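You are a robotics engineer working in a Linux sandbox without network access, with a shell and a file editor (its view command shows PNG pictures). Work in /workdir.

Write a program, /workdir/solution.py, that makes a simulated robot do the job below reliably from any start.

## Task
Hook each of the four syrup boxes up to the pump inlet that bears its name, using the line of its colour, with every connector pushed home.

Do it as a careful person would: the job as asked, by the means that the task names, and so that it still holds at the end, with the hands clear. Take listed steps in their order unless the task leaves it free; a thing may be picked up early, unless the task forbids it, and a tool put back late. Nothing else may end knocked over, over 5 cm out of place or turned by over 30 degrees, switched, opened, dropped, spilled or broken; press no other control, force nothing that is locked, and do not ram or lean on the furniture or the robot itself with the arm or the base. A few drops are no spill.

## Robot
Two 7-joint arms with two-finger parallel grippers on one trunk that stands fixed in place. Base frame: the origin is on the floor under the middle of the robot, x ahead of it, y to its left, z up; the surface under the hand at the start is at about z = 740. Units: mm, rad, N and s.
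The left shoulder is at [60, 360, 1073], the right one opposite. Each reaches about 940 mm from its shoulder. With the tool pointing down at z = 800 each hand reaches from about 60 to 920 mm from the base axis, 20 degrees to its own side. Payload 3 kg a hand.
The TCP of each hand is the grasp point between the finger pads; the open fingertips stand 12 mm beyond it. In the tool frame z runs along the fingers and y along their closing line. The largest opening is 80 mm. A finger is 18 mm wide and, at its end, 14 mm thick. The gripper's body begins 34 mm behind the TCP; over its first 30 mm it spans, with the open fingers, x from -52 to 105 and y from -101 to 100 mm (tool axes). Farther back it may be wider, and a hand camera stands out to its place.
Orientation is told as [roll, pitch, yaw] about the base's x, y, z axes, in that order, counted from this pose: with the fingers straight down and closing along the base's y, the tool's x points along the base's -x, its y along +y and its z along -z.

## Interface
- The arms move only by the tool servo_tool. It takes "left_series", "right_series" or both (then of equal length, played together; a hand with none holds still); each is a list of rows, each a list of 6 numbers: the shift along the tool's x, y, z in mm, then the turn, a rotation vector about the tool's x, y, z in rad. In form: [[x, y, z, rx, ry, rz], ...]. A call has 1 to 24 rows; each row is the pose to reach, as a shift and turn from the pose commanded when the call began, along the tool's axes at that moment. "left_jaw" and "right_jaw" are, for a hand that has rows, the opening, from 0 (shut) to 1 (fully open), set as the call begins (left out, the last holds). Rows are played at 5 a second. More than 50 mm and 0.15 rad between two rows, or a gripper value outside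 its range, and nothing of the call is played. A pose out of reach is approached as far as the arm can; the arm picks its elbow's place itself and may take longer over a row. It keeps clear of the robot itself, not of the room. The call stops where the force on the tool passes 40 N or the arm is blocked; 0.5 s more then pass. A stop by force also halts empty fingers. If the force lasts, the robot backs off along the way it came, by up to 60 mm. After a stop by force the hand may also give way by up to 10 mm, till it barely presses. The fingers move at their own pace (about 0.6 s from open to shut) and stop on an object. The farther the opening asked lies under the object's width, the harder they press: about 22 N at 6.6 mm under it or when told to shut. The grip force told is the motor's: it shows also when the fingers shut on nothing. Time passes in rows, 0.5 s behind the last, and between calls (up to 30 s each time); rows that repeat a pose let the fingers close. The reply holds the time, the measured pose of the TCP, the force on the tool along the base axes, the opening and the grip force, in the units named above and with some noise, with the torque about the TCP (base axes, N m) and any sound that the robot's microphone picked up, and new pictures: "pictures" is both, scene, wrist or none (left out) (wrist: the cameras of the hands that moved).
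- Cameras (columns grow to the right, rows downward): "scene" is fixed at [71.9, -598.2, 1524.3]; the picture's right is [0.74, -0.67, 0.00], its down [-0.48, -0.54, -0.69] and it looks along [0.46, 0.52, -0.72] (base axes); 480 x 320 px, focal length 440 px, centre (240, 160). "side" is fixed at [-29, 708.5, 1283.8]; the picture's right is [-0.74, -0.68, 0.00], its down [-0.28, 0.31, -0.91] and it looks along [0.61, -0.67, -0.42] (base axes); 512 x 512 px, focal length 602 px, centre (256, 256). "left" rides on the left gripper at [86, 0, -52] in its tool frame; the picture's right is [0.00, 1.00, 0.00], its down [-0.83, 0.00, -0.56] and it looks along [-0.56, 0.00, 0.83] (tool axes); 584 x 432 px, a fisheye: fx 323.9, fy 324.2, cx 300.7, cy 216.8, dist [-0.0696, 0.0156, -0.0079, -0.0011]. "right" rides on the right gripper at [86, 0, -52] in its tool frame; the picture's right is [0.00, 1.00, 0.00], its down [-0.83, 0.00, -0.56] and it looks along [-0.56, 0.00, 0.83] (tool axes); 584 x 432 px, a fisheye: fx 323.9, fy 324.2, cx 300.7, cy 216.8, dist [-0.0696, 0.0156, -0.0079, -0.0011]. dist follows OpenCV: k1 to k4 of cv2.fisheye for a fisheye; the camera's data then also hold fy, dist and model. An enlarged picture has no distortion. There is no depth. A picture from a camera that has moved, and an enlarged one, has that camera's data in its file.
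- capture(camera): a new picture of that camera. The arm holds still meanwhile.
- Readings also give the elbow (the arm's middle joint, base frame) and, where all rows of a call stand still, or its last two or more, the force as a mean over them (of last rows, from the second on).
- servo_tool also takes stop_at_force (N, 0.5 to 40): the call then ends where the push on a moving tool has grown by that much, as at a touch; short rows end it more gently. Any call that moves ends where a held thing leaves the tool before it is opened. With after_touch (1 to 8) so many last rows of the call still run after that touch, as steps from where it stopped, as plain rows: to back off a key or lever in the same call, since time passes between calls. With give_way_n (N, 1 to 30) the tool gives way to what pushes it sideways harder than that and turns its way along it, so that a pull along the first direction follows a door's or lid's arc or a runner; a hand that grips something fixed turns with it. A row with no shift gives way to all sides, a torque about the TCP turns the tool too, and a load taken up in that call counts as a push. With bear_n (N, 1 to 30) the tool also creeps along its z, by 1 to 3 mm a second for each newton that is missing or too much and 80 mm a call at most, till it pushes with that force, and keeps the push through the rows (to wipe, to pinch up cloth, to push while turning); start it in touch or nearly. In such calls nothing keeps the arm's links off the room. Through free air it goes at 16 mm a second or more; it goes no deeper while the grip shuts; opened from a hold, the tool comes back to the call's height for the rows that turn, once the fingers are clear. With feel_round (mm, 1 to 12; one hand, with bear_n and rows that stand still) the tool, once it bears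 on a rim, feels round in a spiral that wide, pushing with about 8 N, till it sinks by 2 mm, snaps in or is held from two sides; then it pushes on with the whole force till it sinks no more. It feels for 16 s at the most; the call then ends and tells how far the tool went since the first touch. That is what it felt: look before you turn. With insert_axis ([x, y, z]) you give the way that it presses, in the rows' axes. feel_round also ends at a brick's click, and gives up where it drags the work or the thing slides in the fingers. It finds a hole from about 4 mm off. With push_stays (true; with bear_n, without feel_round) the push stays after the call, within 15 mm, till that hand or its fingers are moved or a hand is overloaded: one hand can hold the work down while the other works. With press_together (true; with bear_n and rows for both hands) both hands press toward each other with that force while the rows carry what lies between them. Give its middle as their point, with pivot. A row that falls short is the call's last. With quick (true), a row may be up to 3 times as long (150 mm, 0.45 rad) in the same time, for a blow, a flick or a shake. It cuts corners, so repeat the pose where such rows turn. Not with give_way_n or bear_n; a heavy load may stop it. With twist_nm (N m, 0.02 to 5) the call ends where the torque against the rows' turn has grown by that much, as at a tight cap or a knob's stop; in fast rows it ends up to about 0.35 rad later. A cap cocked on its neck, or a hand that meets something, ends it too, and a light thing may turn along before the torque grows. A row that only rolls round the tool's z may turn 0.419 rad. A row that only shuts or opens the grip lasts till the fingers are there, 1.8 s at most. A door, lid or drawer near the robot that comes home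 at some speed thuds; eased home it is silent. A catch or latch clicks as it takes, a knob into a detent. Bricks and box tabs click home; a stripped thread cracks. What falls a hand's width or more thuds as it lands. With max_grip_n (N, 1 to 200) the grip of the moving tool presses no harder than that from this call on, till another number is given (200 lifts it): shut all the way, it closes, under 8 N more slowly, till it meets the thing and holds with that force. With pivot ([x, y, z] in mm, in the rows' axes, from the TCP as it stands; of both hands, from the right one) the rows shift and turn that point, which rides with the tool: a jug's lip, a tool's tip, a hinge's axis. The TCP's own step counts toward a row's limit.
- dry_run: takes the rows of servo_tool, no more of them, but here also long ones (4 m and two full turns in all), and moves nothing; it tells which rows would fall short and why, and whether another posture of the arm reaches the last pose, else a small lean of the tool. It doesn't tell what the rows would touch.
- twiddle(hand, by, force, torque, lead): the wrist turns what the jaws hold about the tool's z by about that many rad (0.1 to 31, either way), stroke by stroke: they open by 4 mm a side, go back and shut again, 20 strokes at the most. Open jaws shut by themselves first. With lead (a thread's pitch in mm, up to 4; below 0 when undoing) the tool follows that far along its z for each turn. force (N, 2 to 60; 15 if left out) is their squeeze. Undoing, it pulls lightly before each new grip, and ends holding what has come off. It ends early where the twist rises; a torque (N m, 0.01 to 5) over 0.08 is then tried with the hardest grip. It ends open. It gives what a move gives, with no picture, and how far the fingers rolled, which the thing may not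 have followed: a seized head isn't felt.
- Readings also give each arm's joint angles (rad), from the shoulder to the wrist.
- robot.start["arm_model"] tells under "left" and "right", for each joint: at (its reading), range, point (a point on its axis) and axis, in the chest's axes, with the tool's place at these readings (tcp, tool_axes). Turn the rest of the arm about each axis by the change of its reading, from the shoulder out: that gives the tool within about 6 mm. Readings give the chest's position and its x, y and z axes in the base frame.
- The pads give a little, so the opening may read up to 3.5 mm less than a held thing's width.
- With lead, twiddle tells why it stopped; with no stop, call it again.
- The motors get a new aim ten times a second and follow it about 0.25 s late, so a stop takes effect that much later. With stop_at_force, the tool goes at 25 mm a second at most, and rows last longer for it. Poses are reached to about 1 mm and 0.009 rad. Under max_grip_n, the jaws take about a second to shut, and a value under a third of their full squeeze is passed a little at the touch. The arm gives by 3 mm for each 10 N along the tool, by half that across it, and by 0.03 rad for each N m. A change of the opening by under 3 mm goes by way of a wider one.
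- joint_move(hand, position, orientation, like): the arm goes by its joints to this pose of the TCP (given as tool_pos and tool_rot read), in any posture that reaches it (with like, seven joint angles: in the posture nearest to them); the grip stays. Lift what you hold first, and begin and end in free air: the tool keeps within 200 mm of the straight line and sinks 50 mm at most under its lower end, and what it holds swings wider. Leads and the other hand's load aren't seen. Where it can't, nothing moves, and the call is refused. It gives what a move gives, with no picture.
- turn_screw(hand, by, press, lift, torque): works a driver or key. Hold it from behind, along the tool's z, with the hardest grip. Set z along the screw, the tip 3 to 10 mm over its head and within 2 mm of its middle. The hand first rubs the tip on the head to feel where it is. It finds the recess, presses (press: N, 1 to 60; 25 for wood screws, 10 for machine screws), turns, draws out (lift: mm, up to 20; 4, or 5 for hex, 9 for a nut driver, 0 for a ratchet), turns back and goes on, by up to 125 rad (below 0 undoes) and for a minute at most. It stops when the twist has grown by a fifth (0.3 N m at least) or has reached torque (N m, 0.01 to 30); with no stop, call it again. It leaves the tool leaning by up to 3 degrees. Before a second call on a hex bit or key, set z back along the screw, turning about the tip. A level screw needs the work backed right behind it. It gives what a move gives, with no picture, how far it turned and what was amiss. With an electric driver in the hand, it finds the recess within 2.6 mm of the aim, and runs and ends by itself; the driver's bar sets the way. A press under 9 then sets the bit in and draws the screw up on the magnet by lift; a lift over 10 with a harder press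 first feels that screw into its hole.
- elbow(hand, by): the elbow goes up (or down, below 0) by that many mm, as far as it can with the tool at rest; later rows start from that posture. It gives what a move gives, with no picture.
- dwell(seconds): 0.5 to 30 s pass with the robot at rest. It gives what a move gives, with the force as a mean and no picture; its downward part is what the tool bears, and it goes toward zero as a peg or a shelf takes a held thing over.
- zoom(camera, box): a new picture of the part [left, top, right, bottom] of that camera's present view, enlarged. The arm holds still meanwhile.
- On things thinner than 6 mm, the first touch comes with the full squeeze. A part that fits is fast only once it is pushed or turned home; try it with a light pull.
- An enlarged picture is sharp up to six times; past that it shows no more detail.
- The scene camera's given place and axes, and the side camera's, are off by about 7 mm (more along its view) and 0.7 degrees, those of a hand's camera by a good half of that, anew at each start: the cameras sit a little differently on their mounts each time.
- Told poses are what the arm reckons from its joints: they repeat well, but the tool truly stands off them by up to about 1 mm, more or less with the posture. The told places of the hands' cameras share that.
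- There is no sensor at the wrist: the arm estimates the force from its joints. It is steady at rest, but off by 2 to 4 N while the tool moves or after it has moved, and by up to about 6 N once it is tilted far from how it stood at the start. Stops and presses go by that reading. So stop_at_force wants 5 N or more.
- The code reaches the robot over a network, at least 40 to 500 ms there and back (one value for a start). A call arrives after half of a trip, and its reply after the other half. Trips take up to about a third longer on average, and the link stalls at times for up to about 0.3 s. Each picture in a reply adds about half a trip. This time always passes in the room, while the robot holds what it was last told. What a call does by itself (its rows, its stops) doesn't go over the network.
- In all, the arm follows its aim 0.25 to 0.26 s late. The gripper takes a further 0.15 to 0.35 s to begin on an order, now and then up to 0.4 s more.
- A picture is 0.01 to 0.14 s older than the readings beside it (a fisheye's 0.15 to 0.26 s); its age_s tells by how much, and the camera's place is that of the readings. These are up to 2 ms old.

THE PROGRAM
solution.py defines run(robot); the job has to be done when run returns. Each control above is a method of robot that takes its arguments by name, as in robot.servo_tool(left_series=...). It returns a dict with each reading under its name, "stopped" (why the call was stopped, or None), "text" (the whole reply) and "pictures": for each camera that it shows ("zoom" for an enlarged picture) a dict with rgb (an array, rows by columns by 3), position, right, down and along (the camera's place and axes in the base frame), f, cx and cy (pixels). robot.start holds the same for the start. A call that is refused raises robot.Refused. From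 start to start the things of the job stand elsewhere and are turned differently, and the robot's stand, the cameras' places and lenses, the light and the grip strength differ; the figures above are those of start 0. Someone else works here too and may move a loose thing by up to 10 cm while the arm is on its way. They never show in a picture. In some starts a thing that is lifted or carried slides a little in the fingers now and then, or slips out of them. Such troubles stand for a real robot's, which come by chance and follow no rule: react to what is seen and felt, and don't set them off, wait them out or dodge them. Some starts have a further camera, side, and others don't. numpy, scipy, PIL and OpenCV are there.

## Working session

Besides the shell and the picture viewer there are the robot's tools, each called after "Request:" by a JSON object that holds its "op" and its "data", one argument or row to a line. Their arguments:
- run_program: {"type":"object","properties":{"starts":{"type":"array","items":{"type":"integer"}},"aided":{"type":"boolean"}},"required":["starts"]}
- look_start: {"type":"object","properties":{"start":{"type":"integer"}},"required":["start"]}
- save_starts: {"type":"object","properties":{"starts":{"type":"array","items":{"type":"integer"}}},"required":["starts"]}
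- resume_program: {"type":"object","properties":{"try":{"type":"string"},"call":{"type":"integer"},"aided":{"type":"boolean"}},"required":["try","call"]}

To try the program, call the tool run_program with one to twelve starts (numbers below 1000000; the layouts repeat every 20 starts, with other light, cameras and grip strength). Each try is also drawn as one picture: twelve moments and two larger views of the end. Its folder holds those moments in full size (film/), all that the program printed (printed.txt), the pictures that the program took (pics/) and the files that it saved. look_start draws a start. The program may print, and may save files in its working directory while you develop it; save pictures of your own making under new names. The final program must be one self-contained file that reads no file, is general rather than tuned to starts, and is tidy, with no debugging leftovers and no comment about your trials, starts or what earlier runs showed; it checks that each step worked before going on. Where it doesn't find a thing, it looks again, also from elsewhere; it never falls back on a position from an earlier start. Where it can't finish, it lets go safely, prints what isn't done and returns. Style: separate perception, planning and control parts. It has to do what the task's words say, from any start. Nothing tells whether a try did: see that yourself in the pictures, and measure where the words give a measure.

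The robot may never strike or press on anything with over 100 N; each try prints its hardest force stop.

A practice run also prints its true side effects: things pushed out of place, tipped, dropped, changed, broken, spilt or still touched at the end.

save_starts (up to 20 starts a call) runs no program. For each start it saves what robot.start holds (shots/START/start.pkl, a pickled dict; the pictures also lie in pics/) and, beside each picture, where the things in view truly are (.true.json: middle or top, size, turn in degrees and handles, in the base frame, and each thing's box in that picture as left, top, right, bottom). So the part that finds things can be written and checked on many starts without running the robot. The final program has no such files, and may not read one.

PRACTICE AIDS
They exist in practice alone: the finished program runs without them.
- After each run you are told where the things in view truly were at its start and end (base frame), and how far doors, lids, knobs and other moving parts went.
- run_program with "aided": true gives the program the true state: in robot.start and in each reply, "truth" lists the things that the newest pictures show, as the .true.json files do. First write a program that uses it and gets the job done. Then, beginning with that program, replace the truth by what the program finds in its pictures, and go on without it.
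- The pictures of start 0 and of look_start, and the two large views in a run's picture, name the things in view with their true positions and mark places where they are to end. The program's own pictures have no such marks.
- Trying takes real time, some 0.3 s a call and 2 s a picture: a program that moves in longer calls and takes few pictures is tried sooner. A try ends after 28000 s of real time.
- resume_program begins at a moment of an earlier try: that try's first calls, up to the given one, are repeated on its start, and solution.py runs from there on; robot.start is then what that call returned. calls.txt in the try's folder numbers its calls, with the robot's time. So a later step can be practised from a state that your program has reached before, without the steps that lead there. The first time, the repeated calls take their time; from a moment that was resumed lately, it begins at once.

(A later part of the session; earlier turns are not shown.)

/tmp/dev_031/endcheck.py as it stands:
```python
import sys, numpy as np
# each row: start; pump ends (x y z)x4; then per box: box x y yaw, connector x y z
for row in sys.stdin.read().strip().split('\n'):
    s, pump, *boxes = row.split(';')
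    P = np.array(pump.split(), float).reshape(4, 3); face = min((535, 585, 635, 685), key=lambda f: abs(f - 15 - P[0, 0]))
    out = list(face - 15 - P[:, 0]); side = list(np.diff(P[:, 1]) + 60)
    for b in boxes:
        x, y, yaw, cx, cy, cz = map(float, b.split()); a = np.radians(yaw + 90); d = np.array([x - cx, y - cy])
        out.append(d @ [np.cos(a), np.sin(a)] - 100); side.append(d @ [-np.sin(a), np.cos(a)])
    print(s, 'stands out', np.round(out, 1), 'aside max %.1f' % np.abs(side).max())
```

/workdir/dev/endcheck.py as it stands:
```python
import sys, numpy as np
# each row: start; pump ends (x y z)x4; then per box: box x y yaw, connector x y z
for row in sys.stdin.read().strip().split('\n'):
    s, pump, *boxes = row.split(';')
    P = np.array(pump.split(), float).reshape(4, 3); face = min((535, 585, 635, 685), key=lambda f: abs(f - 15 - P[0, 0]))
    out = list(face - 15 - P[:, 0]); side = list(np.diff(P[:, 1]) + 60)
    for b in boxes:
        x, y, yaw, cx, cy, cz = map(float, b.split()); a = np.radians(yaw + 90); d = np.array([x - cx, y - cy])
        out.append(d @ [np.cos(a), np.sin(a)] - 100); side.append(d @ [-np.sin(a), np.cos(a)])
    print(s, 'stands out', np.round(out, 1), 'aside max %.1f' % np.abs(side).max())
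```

Request:
{"op": "run_program", "data": {
  "starts": [192,197,173,174,175,176,178,179,180,181,184,189]
}}

```text
start 192: the program ran to its end; ended at 1105 s after 467 calls; force stops 0; side effects: none; picture: runs/036_start192/film.png
truly, at the start (base frame, mm): orange syrup line middle [265.0, -138.0, 744.0]; orange connector middle [238.0, 155.0, 751.0], turned 5.0 degrees; orange connector middle [288.0, -433.0, 751.0], turned -175.0 degrees; red syrup line middle [329.0, -44.0, 744.0]; red connector middle [332.0, 251.0, 751.0], turned -1.0 degrees; red connector middle [323.0, -339.0, 751.0], turned 179.0 degrees; brown syrup line middle [390.0, -140.0, 745.0]; brown connector middle [407.0, 155.0, 755.0], turned -5.0 degrees; brown connector middle [377.0, -435.0, 751.0], turned 178.0 degrees; green syrup line middle [424.0, -27.0, 744.0]; green connector middle [381.0, 265.0, 751.0], turned 8.0 degrees; green connector middle [462.0, -320.0, 751.0], turned -172.0 degrees; lime syrup box middle [609.0, 154.0, 835.0], turned -86.0 degrees; cola syrup box middle [574.0, 325.0, 835.0], turned -62.0 degrees; tea syrup box middle [613.0, -434.0, 835.0], turned -88.0 degrees; orange syrup box middle [603.0, -281.0, 835.0], turned -98.0 degrees
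truly, at the end (base frame, mm): orange syrup line middle [370.0, -115.0, 763.0]; orange connector middle [520.0, 23.0, 790.0], turned -90.0 degrees; orange connector middle [504.0, -267.0, 790.0], turned -98.0 degrees; red syrup line middle [367.0, 93.0, 760.0]; red connector middle [486.0, 277.0, 789.0], turned -62.0 degrees; red connector middle [520.0, -37.0, 790.0], turned -90.0 degrees; brown syrup line middle [386.0, -267.0, 760.0]; brown connector middle [520.0, -97.0, 790.0], turned -90.0 degrees; brown connector middle [513.0, -437.0, 790.0], turned -88.0 degrees; green syrup line middle [381.0, -17.0, 758.0]; green connector middle [508.0, 147.0, 790.0], turned -87.0 degrees; green connector middle [520.0, -157.0, 790.0], turned -90.0 degrees; cola syrup box middle [574.0, 325.0, 835.0], turned -62.0 degrees; tea syrup box middle [613.0, -434.0, 835.0], turned -88.0 degrees; orange syrup box middle [603.0, -281.0, 835.0], turned -98.0 degrees; lime syrup box middle [609.0, 154.0, 835.0], turned -86.0 degrees

start 197: the program ran to its end; ended at 1381 s after 652 calls; force stops 0; side effects: none; picture: runs/036_start197/film.png
truly, at the start (base frame, mm): orange syrup line middle [268.0, 107.0, 744.0]; orange connector middle [253.0, 402.0, 751.0], turned 3.0 degrees; orange connector middle [280.0, -188.0, 751.0], turned -177.0 degrees; red syrup line middle [338.0, -19.0, 744.0]; red connector middle [330.0, 276.0, 751.0], turned 1.0 degrees; red connector middle [342.0, -314.0, 751.0], turned -179.0 degrees; brown syrup line middle [376.0, 62.0, 744.0]; brown connector middle [366.0, 357.0, 751.0], turned 2.0 degrees; brown connector middle [382.0, -233.0, 751.0], turned -178.0 degrees; green syrup line middle [485.0, 143.0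, 744.0]; green connector middle [483.0, 435.0, 751.0], turned -9.0 degrees; green connector middle [487.0, -151.0, 751.0], turned 180.0 degrees; orange syrup box middle [604.0, -126.0, 835.0], turned -89.0 degrees; tea syrup box middle [555.0, -275.0, 835.0], turned -91.0 degrees; lime syrup box middle [584.0, 293.0, 837.0], turned -102.0 degrees; cola syrup box middle [610.0, 475.0, 835.0], turned -76.0 degrees
truly, at the end (base frame, mm): orange syrup line middle [383.0, 17.0, 771.0]; orange connector middle [520.0, 173.0, 790.0], turned -90.0 degrees; orange connector middle [504.0, -127.0, 790.0], turned -89.0 degrees; red syrup line middle [406.0, 227.0, 773.0]; red connector middle [513.0, 451.0, 790.0], turned -76.0 degrees; red connector middle [520.0, 113.0, 790.0], turned -90.0 degrees; brown syrup line middle [381.0, -57.0, 763.0]; brown connector middle [520.0, 53.0, 790.0], turned -90.0 degrees; brown connector middle [455.0, -273.0, 790.0], turned -92.0 degrees; green syrup line middle [373.0, 155.0, 757.0]; green connector middle [488.0, 309.0, 790.0], turned -101.0 degrees; green connector middle [520.0, -7.0, 790.0], turned -90.0 degrees; tea syrup box middle [555.0, -275.0, 835.0], turned -91.0 degrees; lime syrup box middle [586.0, 291.0, 835.0], turned -101.0 degrees; cola syrup box middle [610.0, 475.0, 835.0], turned -76.0 degrees; orange syrup box middle [604.0, -126.0, 835.0], turned -89.0 degrees

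start 173: the program ran to its end; ended at 1068 s after 447 calls; force stops 0; side effects: none; picture: runs/036_start173/film.png
truly, at the start (base frame, mm): orange syrup line middle [372.0, -70.0, 744.0]; orange connector middle [350.0, 224.0, 751.0], turned 4.0 degrees; orange connector middle [390.0, -365.0, 751.0], turned -176.0 degrees; red syrup line middle [294.0, -29.0, 744.0]; red connector middle [285.0, 265.0, 751.0], turned 1.0 degrees; red connector middle [299.0, -324.0, 751.0], turned -179.0 degrees; brown syrup line middle [402.0, -63.0, 746.0]; brown connector middle [387.0, 231.0, 751.0], turned 4.0 degrees; brown connector middle [455.0, -348.0, 751.0], turned -152.0 degrees; green syrup line middle [384.0, 118.0, 747.0]; green connector middle [346.0, 407.0, 751.0], turned 12.0 degrees; green connector middle [462.0, -163.0, 751.0], turned -161.0 degrees; orange syrup box middle [603.0, -178.0, 835.0], turned -95.0 degrees; lime syrup box middle [599.0, 236.0, 835.0], turned -90.0 degrees; cola syrup box middle [618.0, 386.0, 835.0], turned -89.0 degrees; tea syrup box middle [614.0, -323.0, 835.0], turned -84.0 degrees
truly, at the end (base frame, mm): orange syrup line middle [371.0, -15.0, 761.0]; orange connector middle [520.0, 123.0, 790.0], turned -90.0 degrees; orange connector middle [503.0, -169.0, 790.0], turned -95.0 degrees; red syrup line middle [409.0, 176.0, 771.0]; red connector middle [519.0, 384.0, 789.0], turned -87.0 degrees; red connector middle [520.0, 63.0, 790.0], turned -90.0 degrees; brown syrup line middle [400.0, -136.0, 760.0]; brown connector middle [520.0, 3.0, 790.0], turned -90.0 degrees; brown connector middle [514.0, -333.0, 789.0], turned -85.0 degrees; green syrup line middle [374.0, 94.0,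 757.0]; green connector middle [499.0, 237.0, 789.0], turned -91.0 degrees; green connector middle [520.0, -57.0, 790.0], turned -90.0 degrees; cola syrup box middle [619.0, 387.0, 835.0], turned -89.0 degrees; tea syrup box middle [614.0, -323.0, 835.0], turned -84.0 degrees; lime syrup box middle [599.0, 236.0, 835.0], turned -90.0 degrees; orange syrup box middle [603.0, -178.0, 835.0], turned -95.0 degrees

start 174: the program ran to its end; ended at 1065 s after 454 calls; force stops 0; side effects: none; picture: runs/036_start174/film.png
truly, at the start (base frame, mm): orange syrup line middle [328.0, -70.0, 744.0]; orange connector middle [296.0, 223.0, 751.0], turned 6.0 degrees; orange connector middle [356.0, -364.0, 751.0], turned -174.0 degrees; red syrup line middle [353.0, 171.0, 744.0]; red connector middle [318.0, 464.0, 751.0], turned 6.0 degrees; red connector middle [383.0, -123.0, 751.0], turned -174.0 degrees; brown syrup line middle [508.0, -35.0, 744.0]; brown connector middle [427.0, 239.0, 751.0], turned 26.0 degrees; brown connector middle [505.0, -324.0, 751.0], turned -174.0 degrees; green syrup line middle [474.0, 117.0, 746.0]; green connector middle [451.0, 407.0, 751.0], turned 2.0 degrees; green connector middle [467.0, -176.0, 751.0], turned -175.0 degrees; orange syrup box middle [620.0, -172.0, 835.0], turned -94.0 degrees; lime syrup box middle [650.0, 240.0, 835.0], turned -87.0 degrees; tea syrup box middle [669.0, -323.0, 835.0], turned -93.0 degrees; cola syrup box middle [609.0, 433.0, 835.0], turned -68.0 degrees
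truly, at the end (base frame, mm): orange syrup line middle [411.0, -31.0, 762.0]; orange connector middle [570.0, 123.0, 790.0], turned -90.0 degrees; orange connector middle [520.0, -165.0, 790.0], turned -94.0 degrees; red syrup line middle [430.0, 171.0, 766.0]; red connector middle [517.0, 395.0, 790.0], turned -67.0 degrees; red connector middle [570.0, 63.0, 790.0], turned -90.0 degrees; brown syrup line middle [465.0, -105.0, 764.0]; brown connector middle [570.0, 3.0, 790.0], turned -90.0 degrees; brown connector middle [569.0, -318.0, 790.0], turned -93.0 degrees; green syrup line middle [428.0, 105.0, 758.0]; green connector middle [550.0, 234.0, 790.0], turned -87.0 degrees; green connector middle [570.0, -57.0, 790.0], turned -90.0 degrees; cola syrup box middle [609.0, 433.0, 835.0], turned -68.0 degrees; tea syrup box middle [669.0, -323.0, 835.0], turned -93.0 degrees; lime syrup box middle [650.0, 240.0, 835.0], turned -87.0 degrees; orange syrup box middle [620.0, -172.0, 835.0], turned -94.0 degrees

start 175: the program ran to its end; ended at 1037 s after 452 calls; force stops 0; side effects: none; picture: runs/036_start175/film.png
truly, at the start (base frame, mm): orange syrup line middle [442.0, 26.0, 745.0]; orange connector middle [373.0, 309.0, 751.0], turned 28.0 degrees; orange connector middle [478.0, -266.0, 751.0], turned -173.0 degrees; red syrup line middle [456.0, 158.0, 746.0]; red connector middle [421.0, 448.0, 751.0], turned 7.0 degrees; red connector middle [525.0, -127.0, 751.0], turned -166.0 degrees; brown syrup line middle [537.0, 54.0, 744.0]; brown connector middle [526.0, 349.0, 751.0], turned 2.0 degrees; brown connector middle [543.0, -241.0, 751.0], turned -178.0 degrees; green syrup line middle [597.0, 196.0,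 744.0]; green connector middle [613.0, 491.0, 751.0], turned -3.0 degrees; green connector middle [577.0, -98.0, 751.0], turned 177.0 degrees; lime syrup box middle [749.0, 305.0, 835.0], turned -81.0 degrees; orange syrup box middle [737.0, -140.0, 835.0], turned -83.0 degrees; tea syrup box middle [757.0, -303.0, 835.0], turned -99.0 degrees; cola syrup box middle [758.0, 471.0, 835.0], turned -80.0 degrees
truly, at the end (base frame, mm): orange syrup line middle [521.0, 8.0, 762.0]; orange connector middle [670.0, 173.0, 790.0], turned -90.0 degrees; orange connector middle [638.0, -152.0, 790.0], turned -83.0 degrees; red syrup line middle [531.0, 274.0, 763.0]; red connector middle [659.0, 454.0, 790.0], turned -80.0 degrees; red connector middle [670.0, 113.0, 790.0], turned -90.0 degrees; brown syrup line middle [532.0, -104.0, 760.0]; brown connector middle [670.0, 53.0, 790.0], turned -90.0 degrees; brown connector middle [658.0, -288.0, 789.0], turned -99.0 degrees; green syrup line middle [522.0, 147.0, 758.0]; green connector middle [650.0, 289.0, 790.0], turned -81.0 degrees; green connector middle [670.0, -7.0, 790.0], turned -90.0 degrees; lime syrup box middle [749.0, 305.0, 835.0], turned -81.0 degrees; tea syrup box middle [757.0, -303.0, 835.0], turned -99.0 degrees; cola syrup box middle [758.0, 471.0, 835.0], turned -80.0 degrees

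start 176: the program ran to its end; ended at 1199 s after 549 calls; force stops 0; side effects: none; picture: runs/036_start176/film.png
truly, at the start (base frame, mm): orange syrup line middle [382.0, -174.0, 746.0]; orange connector middle [394.0, 115.0, 751.0], turned 6.0 degrees; orange connector middle [380.0, -464.0, 751.0], turned 179.0 degrees; red syrup line middle [413.0, -87.0, 747.0]; red connector middle [413.0, 205.0, 751.0], turned 6.0 degrees; red connector middle [423.0, -381.0, 751.0], turned 165.0 degrees; brown syrup line middle [545.0, 51.0, 744.0]; brown connector middle [536.0, 346.0, 751.0], turned 1.0 degrees; brown connector middle [549.0, -244.0, 751.0], turned -179.0 degrees; green syrup line middle [487.0, -36.0, 744.0]; green connector middle [462.0, 258.0, 751.0], turned 4.0 degrees; green connector middle [508.0, -331.0, 751.0], turned -175.0 degrees; lime syrup box middle [664.0, 143.0, 835.0], turned -79.0 degrees; orange syrup box middle [701.0, -268.0, 835.0], turned -86.0 degrees; tea syrup box middle [698.0, -419.0, 835.0], turned -81.0 degrees; cola syrup box middle [720.0, 298.0, 835.0], turned -90.0 degrees
truly, at the end (base frame, mm): orange syrup line middle [479.0, -146.0, 761.0]; orange connector middle [620.0, 23.0, 790.0], turned -90.0 degrees; orange connector middle [601.0, -275.0, 789.0], turned -87.0 degrees; red syrup line middle [501.0, 98.0, 767.0]; red connector middle [620.0, 298.0, 790.0], turned -90.0 degrees; red connector middle [620.0, -37.0, 790.0], turned -132.0 degrees; brown syrup line middle [511.0, -221.0, 765.0]; brown connector middle [620.0, -97.0, 790.0], turned -91.0 degrees; brown connector middle [599.0, -435.0, 790.0], turned 99.0 degrees; green syrup line middle [453.0, -32.0,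 757.0]; green connector middle [565.0, 123.0, 790.0], turned -79.0 degrees; green connector middle [620.0, -157.0, 790.0], turned -90.0 degrees; tea syrup box middle [698.0, -419.0, 835.0], turned -81.0 degrees; orange syrup box middle [701.0, -268.0, 835.0], turned -86.0 degrees; cola syrup box middle [720.0, 298.0, 835.0], turned -90.0 degrees; lime syrup box middle [664.0, 143.0, 835.0], turned -79.0 degrees

start 178: the program ran to its end; ended at 983 s after 427 calls; force stops 0; side effects: none; picture: runs/036_start178/film.png
truly, at the start (base frame, mm): orange syrup line middle [354.0, 15.0, 744.0]; orange connector middle [373.0, 309.0, 751.0], turned -4.0 degrees; orange connector middle [330.0, -279.0, 751.0], turned 176.0 degrees; red syrup line middle [421.0, -111.0, 744.0]; red connector middle [421.0, 184.0, 751.0], turned 0.0 degrees; red connector middle [418.0, -406.0, 751.0], turned 180.0 degrees; brown syrup line middle [466.0, 31.0, 744.0]; brown connector middle [467.0, 326.0, 751.0], turned -1.0 degrees; brown connector middle [461.0, -264.0, 751.0], turned 179.0 degrees; green syrup line middle [507.0, -116.0, 744.0]; green connector middle [513.0, 179.0, 751.0], turned -2.0 degrees; green connector middle [497.0, -411.0, 751.0], turned 178.0 degrees; orange syrup box middle [690.0, -271.0, 835.0], turned -102.0 degrees; tea syrup box middle [695.0, -427.0, 835.0], turned -91.0 degrees; lime syrup box middle [671.0, 136.0, 835.0], turned -98.0 degrees; cola syrup box middle [697.0, 312.0, 835.0], turned -79.0 degrees
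truly, at the end (base frame, mm): orange syrup line middle [473.0, -118.0, 763.0]; orange connector middle [620.0, 23.0, 790.0], turned -90.0 degrees; orange connector middle [592.0, -251.0, 790.0], turned -102.0 degrees; red syrup line middle [497.0, 74.0, 770.0]; red connector middle [599.0, 293.0, 790.0], turned -78.0 degrees; red connector middle [620.0, -37.0, 790.0], turned -90.0 degrees; brown syrup line middle [500.0, -211.0, 765.0]; brown connector middle [620.0, -97.0, 790.0], turned -90.0 degrees; brown connector middle [595.0, -425.0, 790.0], turned -91.0 degrees; green syrup line middle [465.0, -16.0, 756.0]; green connector middle [572.0, 150.0, 790.0], turned -98.0 degrees; green connector middle [620.0, -157.0, 790.0], turned -90.0 degrees; tea syrup box middle [695.0, -427.0, 835.0], turned -91.0 degrees; cola syrup box middle [697.0, 312.0, 835.0], turned -79.0 degrees; orange syrup box middle [690.0, -271.0, 835.0], turned -102.0 degrees; lime syrup box middle [671.0, 136.0, 835.0], turned -98.0 degrees

start 179: the program ran to its end; ended at 1011 s after 467 calls; force stops 0; side effects: none; picture: runs/036_start179/film.png
truly, at the start (base frame, mm): orange syrup line middle [295.0, -174.0, 744.0]; orange connector middle [276.0, 120.0, 751.0], turned 3.0 degrees; orange connector middle [310.0, -469.0, 751.0], turned -177.0 degrees; red syrup line middle [347.0, -73.0, 744.0]; red connector middle [335.0, 222.0, 751.0], turned 2.0 degrees; red connector middle [356.0, -368.0, 751.0], turned -178.0 degrees; brown syrup line middle [453.0, 27.0, 744.0]; brown connector middle [465.0, 322.0, 751.0], turned -3.0 degrees; brown connector middle [436.0, -268.0, 751.0], turned 177.0 degrees; green syrup line middle [530.0, -15.0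, 744.0]; green connector middle [537.0, 280.0, 751.0], turned -2.0 degrees; green connector middle [518.0, -310.0, 751.0], turned 178.0 degrees; tea syrup box middle [662.0, -413.0, 835.0], turned -93.0 degrees; orange syrup box middle [639.0, -267.0, 835.0], turned -94.0 degrees; lime syrup box middle [644.0, 155.0, 835.0], turned -83.0 degrees; cola syrup box middle [654.0, 301.0, 835.0], turned -85.0 degrees
truly, at the end (base frame, mm): orange syrup line middle [413.0, -105.0, 762.0]; orange connector middle [570.0, 23.0, 790.0], turned -90.0 degrees; orange connector middle [539.0, -260.0, 790.0], turned -94.0 degrees; red syrup line middle [429.0, 120.0, 762.0]; red connector middle [554.0, 291.0, 790.0], turned -85.0 degrees; red connector middle [570.0, -37.0, 790.0], turned -90.0 degrees; brown syrup line middle [428.0, -246.0, 761.0]; brown connector middle [570.0, -97.0, 790.0], turned -90.0 degrees; brown connector middle [562.0, -408.0, 790.0], turned -93.0 degrees; green syrup line middle [420.0, -3.0, 758.0]; green connector middle [544.0, 142.0, 790.0], turned -83.0 degrees; green connector middle [570.0, -156.0, 790.0], turned -91.0 degrees; tea syrup box middle [662.0, -413.0, 835.0], turned -93.0 degrees; cola syrup box middle [654.0, 301.0, 835.0], turned -85.0 degrees; orange syrup box middle [639.0, -267.0, 835.0], turned -94.0 degrees; lime syrup box middle [644.0, 155.0, 835.0], turned -83.0 degrees

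start 180: the program ran to its end; ended at 892 s after 419 calls; force stops 0; side effects: none; picture: runs/036_start180/film.png
truly, at the start (base frame, mm): orange syrup line middle [431.0, -97.0, 744.0]; orange connector middle [382.0, 194.0, 751.0], turned 10.0 degrees; orange connector middle [481.0, -388.0, 751.0], turned -171.0 degrees; red syrup line middle [490.0, 58.0, 747.0]; red connector middle [462.0, 351.0, 751.0], turned 1.0 degrees; red connector middle [542.0, -232.0, 755.0], turned -169.0 degrees; brown syrup line middle [515.0, -73.0, 744.0]; brown connector middle [493.0, 222.0, 751.0], turned 4.0 degrees; brown connector middle [532.0, -367.0, 751.0], turned -176.0 degrees; green syrup line middle [589.0, 108.0, 744.0]; green connector middle [603.0, 402.0, 751.0], turned -3.0 degrees; green connector middle [570.0, -187.0, 751.0], turned 177.0 degrees; orange syrup box middle [723.0, -213.0, 835.0], turned -91.0 degrees; lime syrup box middle [725.0, 188.0, 835.0], turned -80.0 degrees; tea syrup box middle [756.0, -361.0, 835.0], turned -88.0 degrees; cola syrup box middle [763.0, 360.0, 835.0], turned -88.0 degrees
truly, at the end (base frame, mm): orange syrup line middle [512.0, -84.0, 764.0]; orange connector middle [670.0, 73.0, 790.0], turned -90.0 degrees; orange connector middle [623.0, -211.0, 790.0], turned -91.0 degrees; red syrup line middle [560.0, 136.0, 773.0]; red connector middle [663.0, 357.0, 789.0], turned -88.0 degrees; red connector middle [670.0, 13.0, 789.0], turned -90.0 degrees; brown syrup line middle [554.0, -157.0, 762.0]; brown connector middle [670.0, -47.0, 790.0], turned -89.0 degrees; brown connector middle [656.0, -365.0, 789.0], turned -89.0 degrees; green syrup line middle [514.0, 44.0, 757.0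]; green connector middle [626.0, 170.0, 789.0], turned -80.0 degrees; green connector middle [670.0, -107.0, 790.0], turned -90.0 degrees; tea syrup box middle [756.0, -361.0, 835.0], turned -88.0 degrees; cola syrup box middle [763.0, 360.0, 835.0], turned -88.0 degrees; orange syrup box middle [723.0, -213.0, 835.0], turned -91.0 degrees; lime syrup box middle [725.0, 188.0, 835.0], turned -80.0 degrees

start 181: the program ran to its end; ended at 1844 s after 857 calls; force stops 0; side effects: none; picture: runs/036_start181/film.png
truly, at the start (base frame, mm): orange syrup line middle [262.0, 91.0, 744.0]; orange connector middle [241.0, 386.0, 751.0], turned 4.0 degrees; orange connector middle [279.0, -203.0, 751.0], turned -176.0 degrees; red syrup line middle [335.0, 8.0, 744.0]; red connector middle [333.0, 303.0, 751.0], turned 0.0 degrees; red connector middle [332.0, -287.0, 751.0], turned 180.0 degrees; brown syrup line middle [474.0, -43.0, 744.0]; brown connector middle [481.0, 253.0, 751.0], turned -4.0 degrees; brown connector middle [477.0, -338.0, 751.0], turned -178.0 degrees; green syrup line middle [456.0, 192.0, 744.0]; green connector middle [468.0, 487.0, 751.0], turned -3.0 degrees; green connector middle [439.0, -103.0, 751.0], turned 177.0 degrees; orange syrup box middle [585.0, -126.0, 835.0], turned -100.0 degrees; lime syrup box middle [610.0, 291.0, 835.0], turned -94.0 degrees; cola syrup box middle [600.0, 437.0, 835.0], turned -91.0 degrees; tea syrup box middle [607.0, -301.0, 835.0], turned -114.0 degrees
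truly, at the end (base frame, mm): orange syrup line middle [360.0, 44.0, 762.0]; orange connector middle [520.0, 173.0, 790.0], turned -90.0 degrees; orange connector middle [486.0, -109.0, 790.0], turned -100.0 degrees; red syrup line middle [338.0, 198.0, 753.0]; red connector middle [394.0, 419.0, 751.0], turned -39.0 degrees; red connector middle [520.0, 113.0, 790.0], turned -90.0 degrees; brown syrup line middle [396.0, -56.0, 762.0]; brown connector middle [520.0, 53.0, 790.0], turned -90.0 degrees; brown connector middle [516.0, -260.0, 790.0], turned -114.0 degrees; green syrup line middle [378.0, 149.0, 761.0]; green connector middle [510.0, 298.0, 790.0], turned -93.0 degrees; green connector middle [520.0, -7.0, 790.0], turned -90.0 degrees; cola syrup box middle [600.0, 437.0, 835.0], turned -91.0 degrees; tea syrup box middle [607.0, -301.0, 835.0], turned -114.0 degrees; lime syrup box middle [610.0, 291.0, 835.0], turned -94.0 degrees; orange syrup box middle [585.0, -126.0, 835.0], turned -100.0 degrees
Trying again: the left hand fell short.
Trying again: the left hand fell short.
Trying again: the left hand fell short.
Trying again: the left hand fell short.
Trying again: the left hand fell short.
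Not done: the cola line is not home in its box port.

start 184: the program ran to its end; ended at 1097 s after 475 calls; force stops 0; side effects: none; picture: runs/036_start184/film.png
truly, at the start (base frame, mm): orange syrup line middle [259.0, -60.0, 744.0]; orange connector middle [232.0, 227.0, 751.0], turned -10.0 degrees; orange connector middle [343.0, -339.0, 751.0], turned -169.0 degrees; red syrup line middle [297.0, 56.0, 744.0]; red connector middle [253.0, 347.0, 751.0], turned 4.0 degrees; red connector middle [286.0, -232.0, 751.0], turned 163.0 degrees; brown syrup line middle [413.0, 120.0, 744.0]; brown connector middle [396.0, 413.0, 751.0], turned 2.0 degrees; brown connector middle [361.0, -162.0, 751.0], turned 151.0 degrees; green syrup line middle [382.0, 48.0, 745.0]; green connector middle [362.0, 310.0, 751.0], turned -31.0 degrees; green connector middle [449.0, -218.0, 751.0], turned 172.0 degrees; lime syrup box middle [609.0, 246.0, 835.0], turned -94.0 degrees; orange syrup box middle [611.0, -175.0, 835.0], turned -86.0 degrees; cola syrup box middle [544.0, 386.0, 835.0], turned -91.0 degrees; tea syrup box middle [546.0, -310.0, 835.0], turned -88.0 degrees
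truly, at the end (base frame, mm): orange syrup line middle [380.0, -38.0, 762.0]; orange connector middle [520.0, 123.0, 790.0], turned -90.0 degrees; orange connector middle [511.0, -182.0, 790.0], turned -87.0 degrees; red syrup line middle [363.0, 183.0, 764.0]; red connector middle [443.0, 387.0, 790.0], turned -89.0 degrees; red connector middle [520.0, 63.0, 790.0], turned -90.0 degrees; brown syrup line middle [389.0, -95.0, 764.0]; brown connector middle [520.0, 3.0, 790.0], turned -90.0 degrees; brown connector middle [446.0, -314.0, 790.0], turned 92.0 degrees; green syrup line middle [378.0, 102.0, 760.0]; green connector middle [508.0, 252.0, 790.0], turned -92.0 degrees; green connector middle [520.0, -57.0, 790.0], turned -90.0 degrees; cola syrup box middle [544.0, 386.0, 835.0], turned -91.0 degrees; tea syrup box middle [546.0, -310.0, 835.0], turned -88.0 degrees; lime syrup box middle [609.0, 246.0, 835.0], turned -94.0 degrees; orange syrup box middle [611.0, -175.0, 835.0], turned -86.0 degrees

start 189: the program ran to its end; ended at 1017 s after 420 calls; force stops 0; side effects: none; picture: runs/036_start189/film.png
truly, at the start (base frame, mm): orange syrup line middle [393.0, -159.0, 745.0]; orange connector middle [343.0, 122.0, 751.0], turned 28.0 degrees; orange connector middle [397.0, -453.0, 751.0], turned -179.0 degrees; red syrup line middle [399.0, 14.0, 746.0]; red connector middle [369.0, 307.0, 751.0], turned 1.0 degrees; red connector middle [441.0, -277.0, 751.0], turned -172.0 degrees; brown syrup line middle [547.0, -60.0, 744.0]; brown connector middle [488.0, 230.0, 751.0], turned 9.0 degrees; brown connector middle [583.0, -353.0, 751.0], turned -171.0 degrees; green syrup line middle [499.0, -98.0,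 746.0]; green connector middle [546.0, 179.0, 751.0], turned 8.0 degrees; green connector middle [523.0, -368.0, 751.0], turned -146.0 degrees; lime syrup box middle [662.0, 140.0, 835.0], turned -92.0 degrees; cola syrup box middle [698.0, 322.0, 835.0], turned -74.0 degrees; orange syrup box middle [709.0, -288.0, 835.0], turned -104.0 degrees; tea syrup box middle [720.0, -432.0, 835.0], turned -90.0 degrees
truly, at the end (base frame, mm): orange syrup line middle [482.0, -138.0, 765.0]; orange connector middle [620.0, 23.0, 790.0], turned -90.0 degrees; orange connector middle [612.0, -264.0, 790.0], turned -103.0 degrees; red syrup line middle [493.0, 83.0, 765.0]; red connector middle [603.0, 294.0, 790.0], turned -74.0 degrees; red connector middle [620.0, -37.0, 790.0], turned -89.0 degrees; brown syrup line middle [516.0, -213.0, 769.0]; brown connector middle [620.0, -97.0, 790.0], turned -91.0 degrees; brown connector middle [620.0, -432.0, 790.0], turned -91.0 degrees; green syrup line middle [491.0, -58.0, 764.0]; green connector middle [563.0, 144.0, 790.0], turned -91.0 degrees; green connector middle [620.0, -157.0, 790.0], turned -90.0 degrees; cola syrup box middle [699.0, 322.0, 835.0], turned -74.0 degrees; tea syrup box middle [720.0, -432.0, 835.0], turned -90.0 degrees; orange syrup box middle [709.0, -288.0, 835.0], turned -104.0 degrees; lime syrup box middle [663.0, 141.0, 835.0], turned -92.0 degrees
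```

```bash
cd /workdir
python3 dev/endcheck.py <<'E'
192;520 23 790 520 -37 790 520 -97 790 520 -157 790;603 -281 -98 504 -267 790;574 325 -62 486 277 789;613 -434 -88 513 -437 790;609 154 -86 508 147 790
197;520 173 790 520 113 790 520 53 790 520 -7 790;604 -126 -89 504 -127 790;610 475 -76 513 451 790;555 -275 -91 455 -273 790;586 291 -101 488 309 790
173;520 123 790 520 63 790 520 3 790 520 -57 790;603 -178 -95 503 -169 790;619 387 -89 519 384 789;614 -323 -84 514 -333 789;599 236 -90 499 237 789
174;570 123 790 570 63 790 570 3 790 570 -57 790;620 -172 -94 520 -165 790;609 433 -68 517 395 790;669 -323 -93 569 -318 790;650 240 -87 550 234 790
175;670 173 790 670 113 790 670 53 790 670 -7 790;737 -140 -83 638 -152 790;758 471 -80 659 454 790;757 -303 -99 658 -288 789;749 305 -81 650 289 790
176;620 23 790 620 -37 790 620 -97 790 620 -157 790;701 -268 -86 601 -275 789;720 298 -90 620 298 790;698 -419 -81 599 -435 790;664 143 -79 565 123 790
178;620 23 790 620 -37 790 620 -97 790 620 -157 790;690 -271 -102 592 -251 790;697 312 -79 599 293 790;695 -427 -91 595 -425 790;671 136 -98 572 150 790
179;570 23 790 570 -37 790 570 -97 790 570 -156 790;639 -267 -94 539 -260 790;654 301 -85 554 291 790;662 -413 -93 562 -408 790;644 155 -83 544 142 790
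180;670 73 790 670 13 789 670 -47 790 670 -107 790;723 -213 -91 623 -211 790;763 360 -88 663 357 789;756 -361 -88 656 -365 789;725 188 -80 626 170 789
184;520 123 790 520 63 790 520 3 790 520 -57 790;611 -175 -86 511 -182 790;544 386 -91 443 387 790;546 -310 -88 446 -314 790;609 246 -94 508 252 790
189;620 23 790 620 -37 790 620 -97 790 620 -157 790;709 -288 -104 612 -264 790;699 322 -74 603 294 790;720 -432 -90 620 -432 790;663 141 -92 563 144 790
E
ls runs/036_start181; cat runs/036_start181/printed.txt; sed -n '1,3p' runs/036_start181/calls.txt | cut -c1-300;  sed -n '500,857p' runs/036_start181/calls.txt | cut -c1-150 | head -130
```

```text
192 stands out [ 0.   0.   0.   0.  -0.   0.2  0.   1.2] aside max 1.1
197 stands out [ 0.   0.   0.   0.   0.  -0.1  0.  -0.4] aside max 1.0
173 stands out [0.  0.  0.  0.  0.4 0.  0.5 0. ] aside max 1.3
174 stands out [ 0.   0.   0.   0.   0.2 -0.5  0.1  0.2] aside max 0.8
175 stands out [ 0.   0.   0.   0.  -0.3  0.4  0.1  0.3] aside max 0.7
176 stands out [0.  0.  0.  0.  0.2 0.  0.3 1. ] aside max 0.7
178 stands out [ 0.   0.   0.   0.   0.  -0.2  0.  -0. ] aside max 0.8
179 stands out [0.  0.  0.  0.  0.2 0.5 0.1 0.8] aside max 1.2
180 stands out [0.  0.  0.  0.  0.  0.  0.1 0.6] aside max 0.5
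184 stands out [0.  0.  0.  0.  0.2 1.  0.1 1.2] aside max 1.1
189 stands out [ 0.   0.   0.   0.  -0.1 -0.   0.   0. ] aside max 0.5
calls.txt
film
film.png
pics
printed.txt
solution.py
Trying again: the left hand fell short.
Trying again: the left hand fell short.
Trying again: the left hand fell short.
Trying again: the left hand fell short.
Trying again: the left hand fell short.
Not done: the cola line is not home in its box port.
1 1.3 s joint_move
2 3.0 s servo_tool
3 5.0 s joint_move
500 1170.6 s servo_tool
501 1170.9 s zoom
502 1174.4 s servo_tool
503 1175.6 s servo_tool
504 1176.5 s servo_tool
505 1178.4 s servo_tool
506 1180.2 s servo_tool
507 1180.8 s dry_run
508 1186.9 s servo_tool
509 1189.0 s servo_tool
510 1190.5 s servo_tool
511 1190.8 s dry_run
512 1200.1 s servo_tool
513 1200.4 s dry_run
514 1203.5 s servo_tool
515 1205.5 s joint_move
516 1207.0 s servo_tool
517 1207.3 s capture
518 1207.7 s capture
519 1208.8 s dry_run
520 1212.3 s servo_tool
521 1212.6 s zoom
522 1213.0 s dry_run
523 1215.0 s servo_tool
524 1222.3 s servo_tool
525 1222.6 s zoom
526 1224.6 s servo_tool
527 1224.8 s dry_run
528 1231.6 s servo_tool
529 1231.8 s dry_run
530 1235.0 s servo_tool
531 1237.5 s joint_move
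532 1239.1 s servo_tool
533 1239.3 s capture
534 1239.7 s capture
535 1241.2 s dry_run
536 1243.7 s servo_tool
537 1244.0 s zoom
538 1244.5 s dry_run
539 1245.9 s servo_tool
540 1252.7 s servo_tool
541 1253.0 s zoom
542 1256.4 s servo_tool
543 1257.5 s servo_tool
544 1258.5 s servo_tool
545 1260.4 s servo_tool
546 1262.2 s servo_tool
547 1262.8 s dry_run
548 1268.9 s servo_tool
549 1271.1 s servo_tool
550 1272.8 s servo_tool
551 1273.1 s dry_run
552 1282.5 s servo_tool
553 1282.7 s dry_run
554 1285.8 s servo_tool
555 1287.5 s joint_move
556 1289.0 s servo_tool
557 1289.2 s capture
558 1289.6 s capture
559 1290.7 s dry_run
560 1294.0 s servo_tool
561 1294.2 s zoom
562 1294.7 s dry_run
563 1296.9 s servo_tool
564 1299.5 s servo_tool
565 1299.8 s dry_run
566 1302.3 s servo_tool
567 1302.5 s dry_run
568 1305.7 s servo_tool
569 1308.7 s joint_move
570 1310.3 s servo_tool
571 1310.5 s capture
572 1310.9 s capture
573 1312.6 s dry_run
574 1315.4 s servo_tool
575 1315.8 s zoom
576 1316.3 s dry_run
577 1317.6 s servo_tool
578 1324.5 s servo_tool
579 1324.8 s zoom
580 1328.3 s servo_tool
581 1329.5 s servo_tool
582 1330.5 s servo_tool
583 1331.4 s servo_tool
584 1333.4 s servo_tool
585 1335.2 s servo_tool
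586 1335.7 s dry_run
587 1341.8 s servo_tool
588 1344.0 s servo_tool
589 1345.5 s servo_tool
590 1345.7 s dry_run
591 1355.2 s servo_tool
592 1355.4 s dry_run
593 1358.6 s servo_tool
594 1360.5 s joint_move
595 1362.0 s servo_tool
596 1362.2 s capture
597 1362.6 s capture
598 1364.3 s dry_run
599 1366.8 s servo_tool
600 1367.0 s zoom
601 1367.5 s dry_run
602 1368.9 s servo_tool
603 1375.7 s servo_tool
604 1376.0 s zoom
605 1379.5 s servo_tool
606 1380.7 s servo_tool
607 1382.6 s servo_tool
608 1385.2 s servo_tool
609 1385.8 s dry_run
610 1392.0 s servo_tool
611 1394.1 s servo_tool
612 1395.7 s servo_tool
613 1395.9 s dry_run
614 1405.3 s servo_tool
615 1405.6 s dry_run
616 1408.7 s servo_tool
617 1410.2 s joint_move
618 1411.7 s servo_tool
619 1411.9 s capture
620 1412.3 s capture
621 1414.1 s dry_run
622 1416.6 s servo_tool
623 1416.9 s zoom
624 1417.5 s dry_run
625 1418.8 s servo_tool
626 1425.6 s servo_tool
627 1425.9 s zoom
628 1429.3 s servo_tool
629 1430.5 s servo_tool
```

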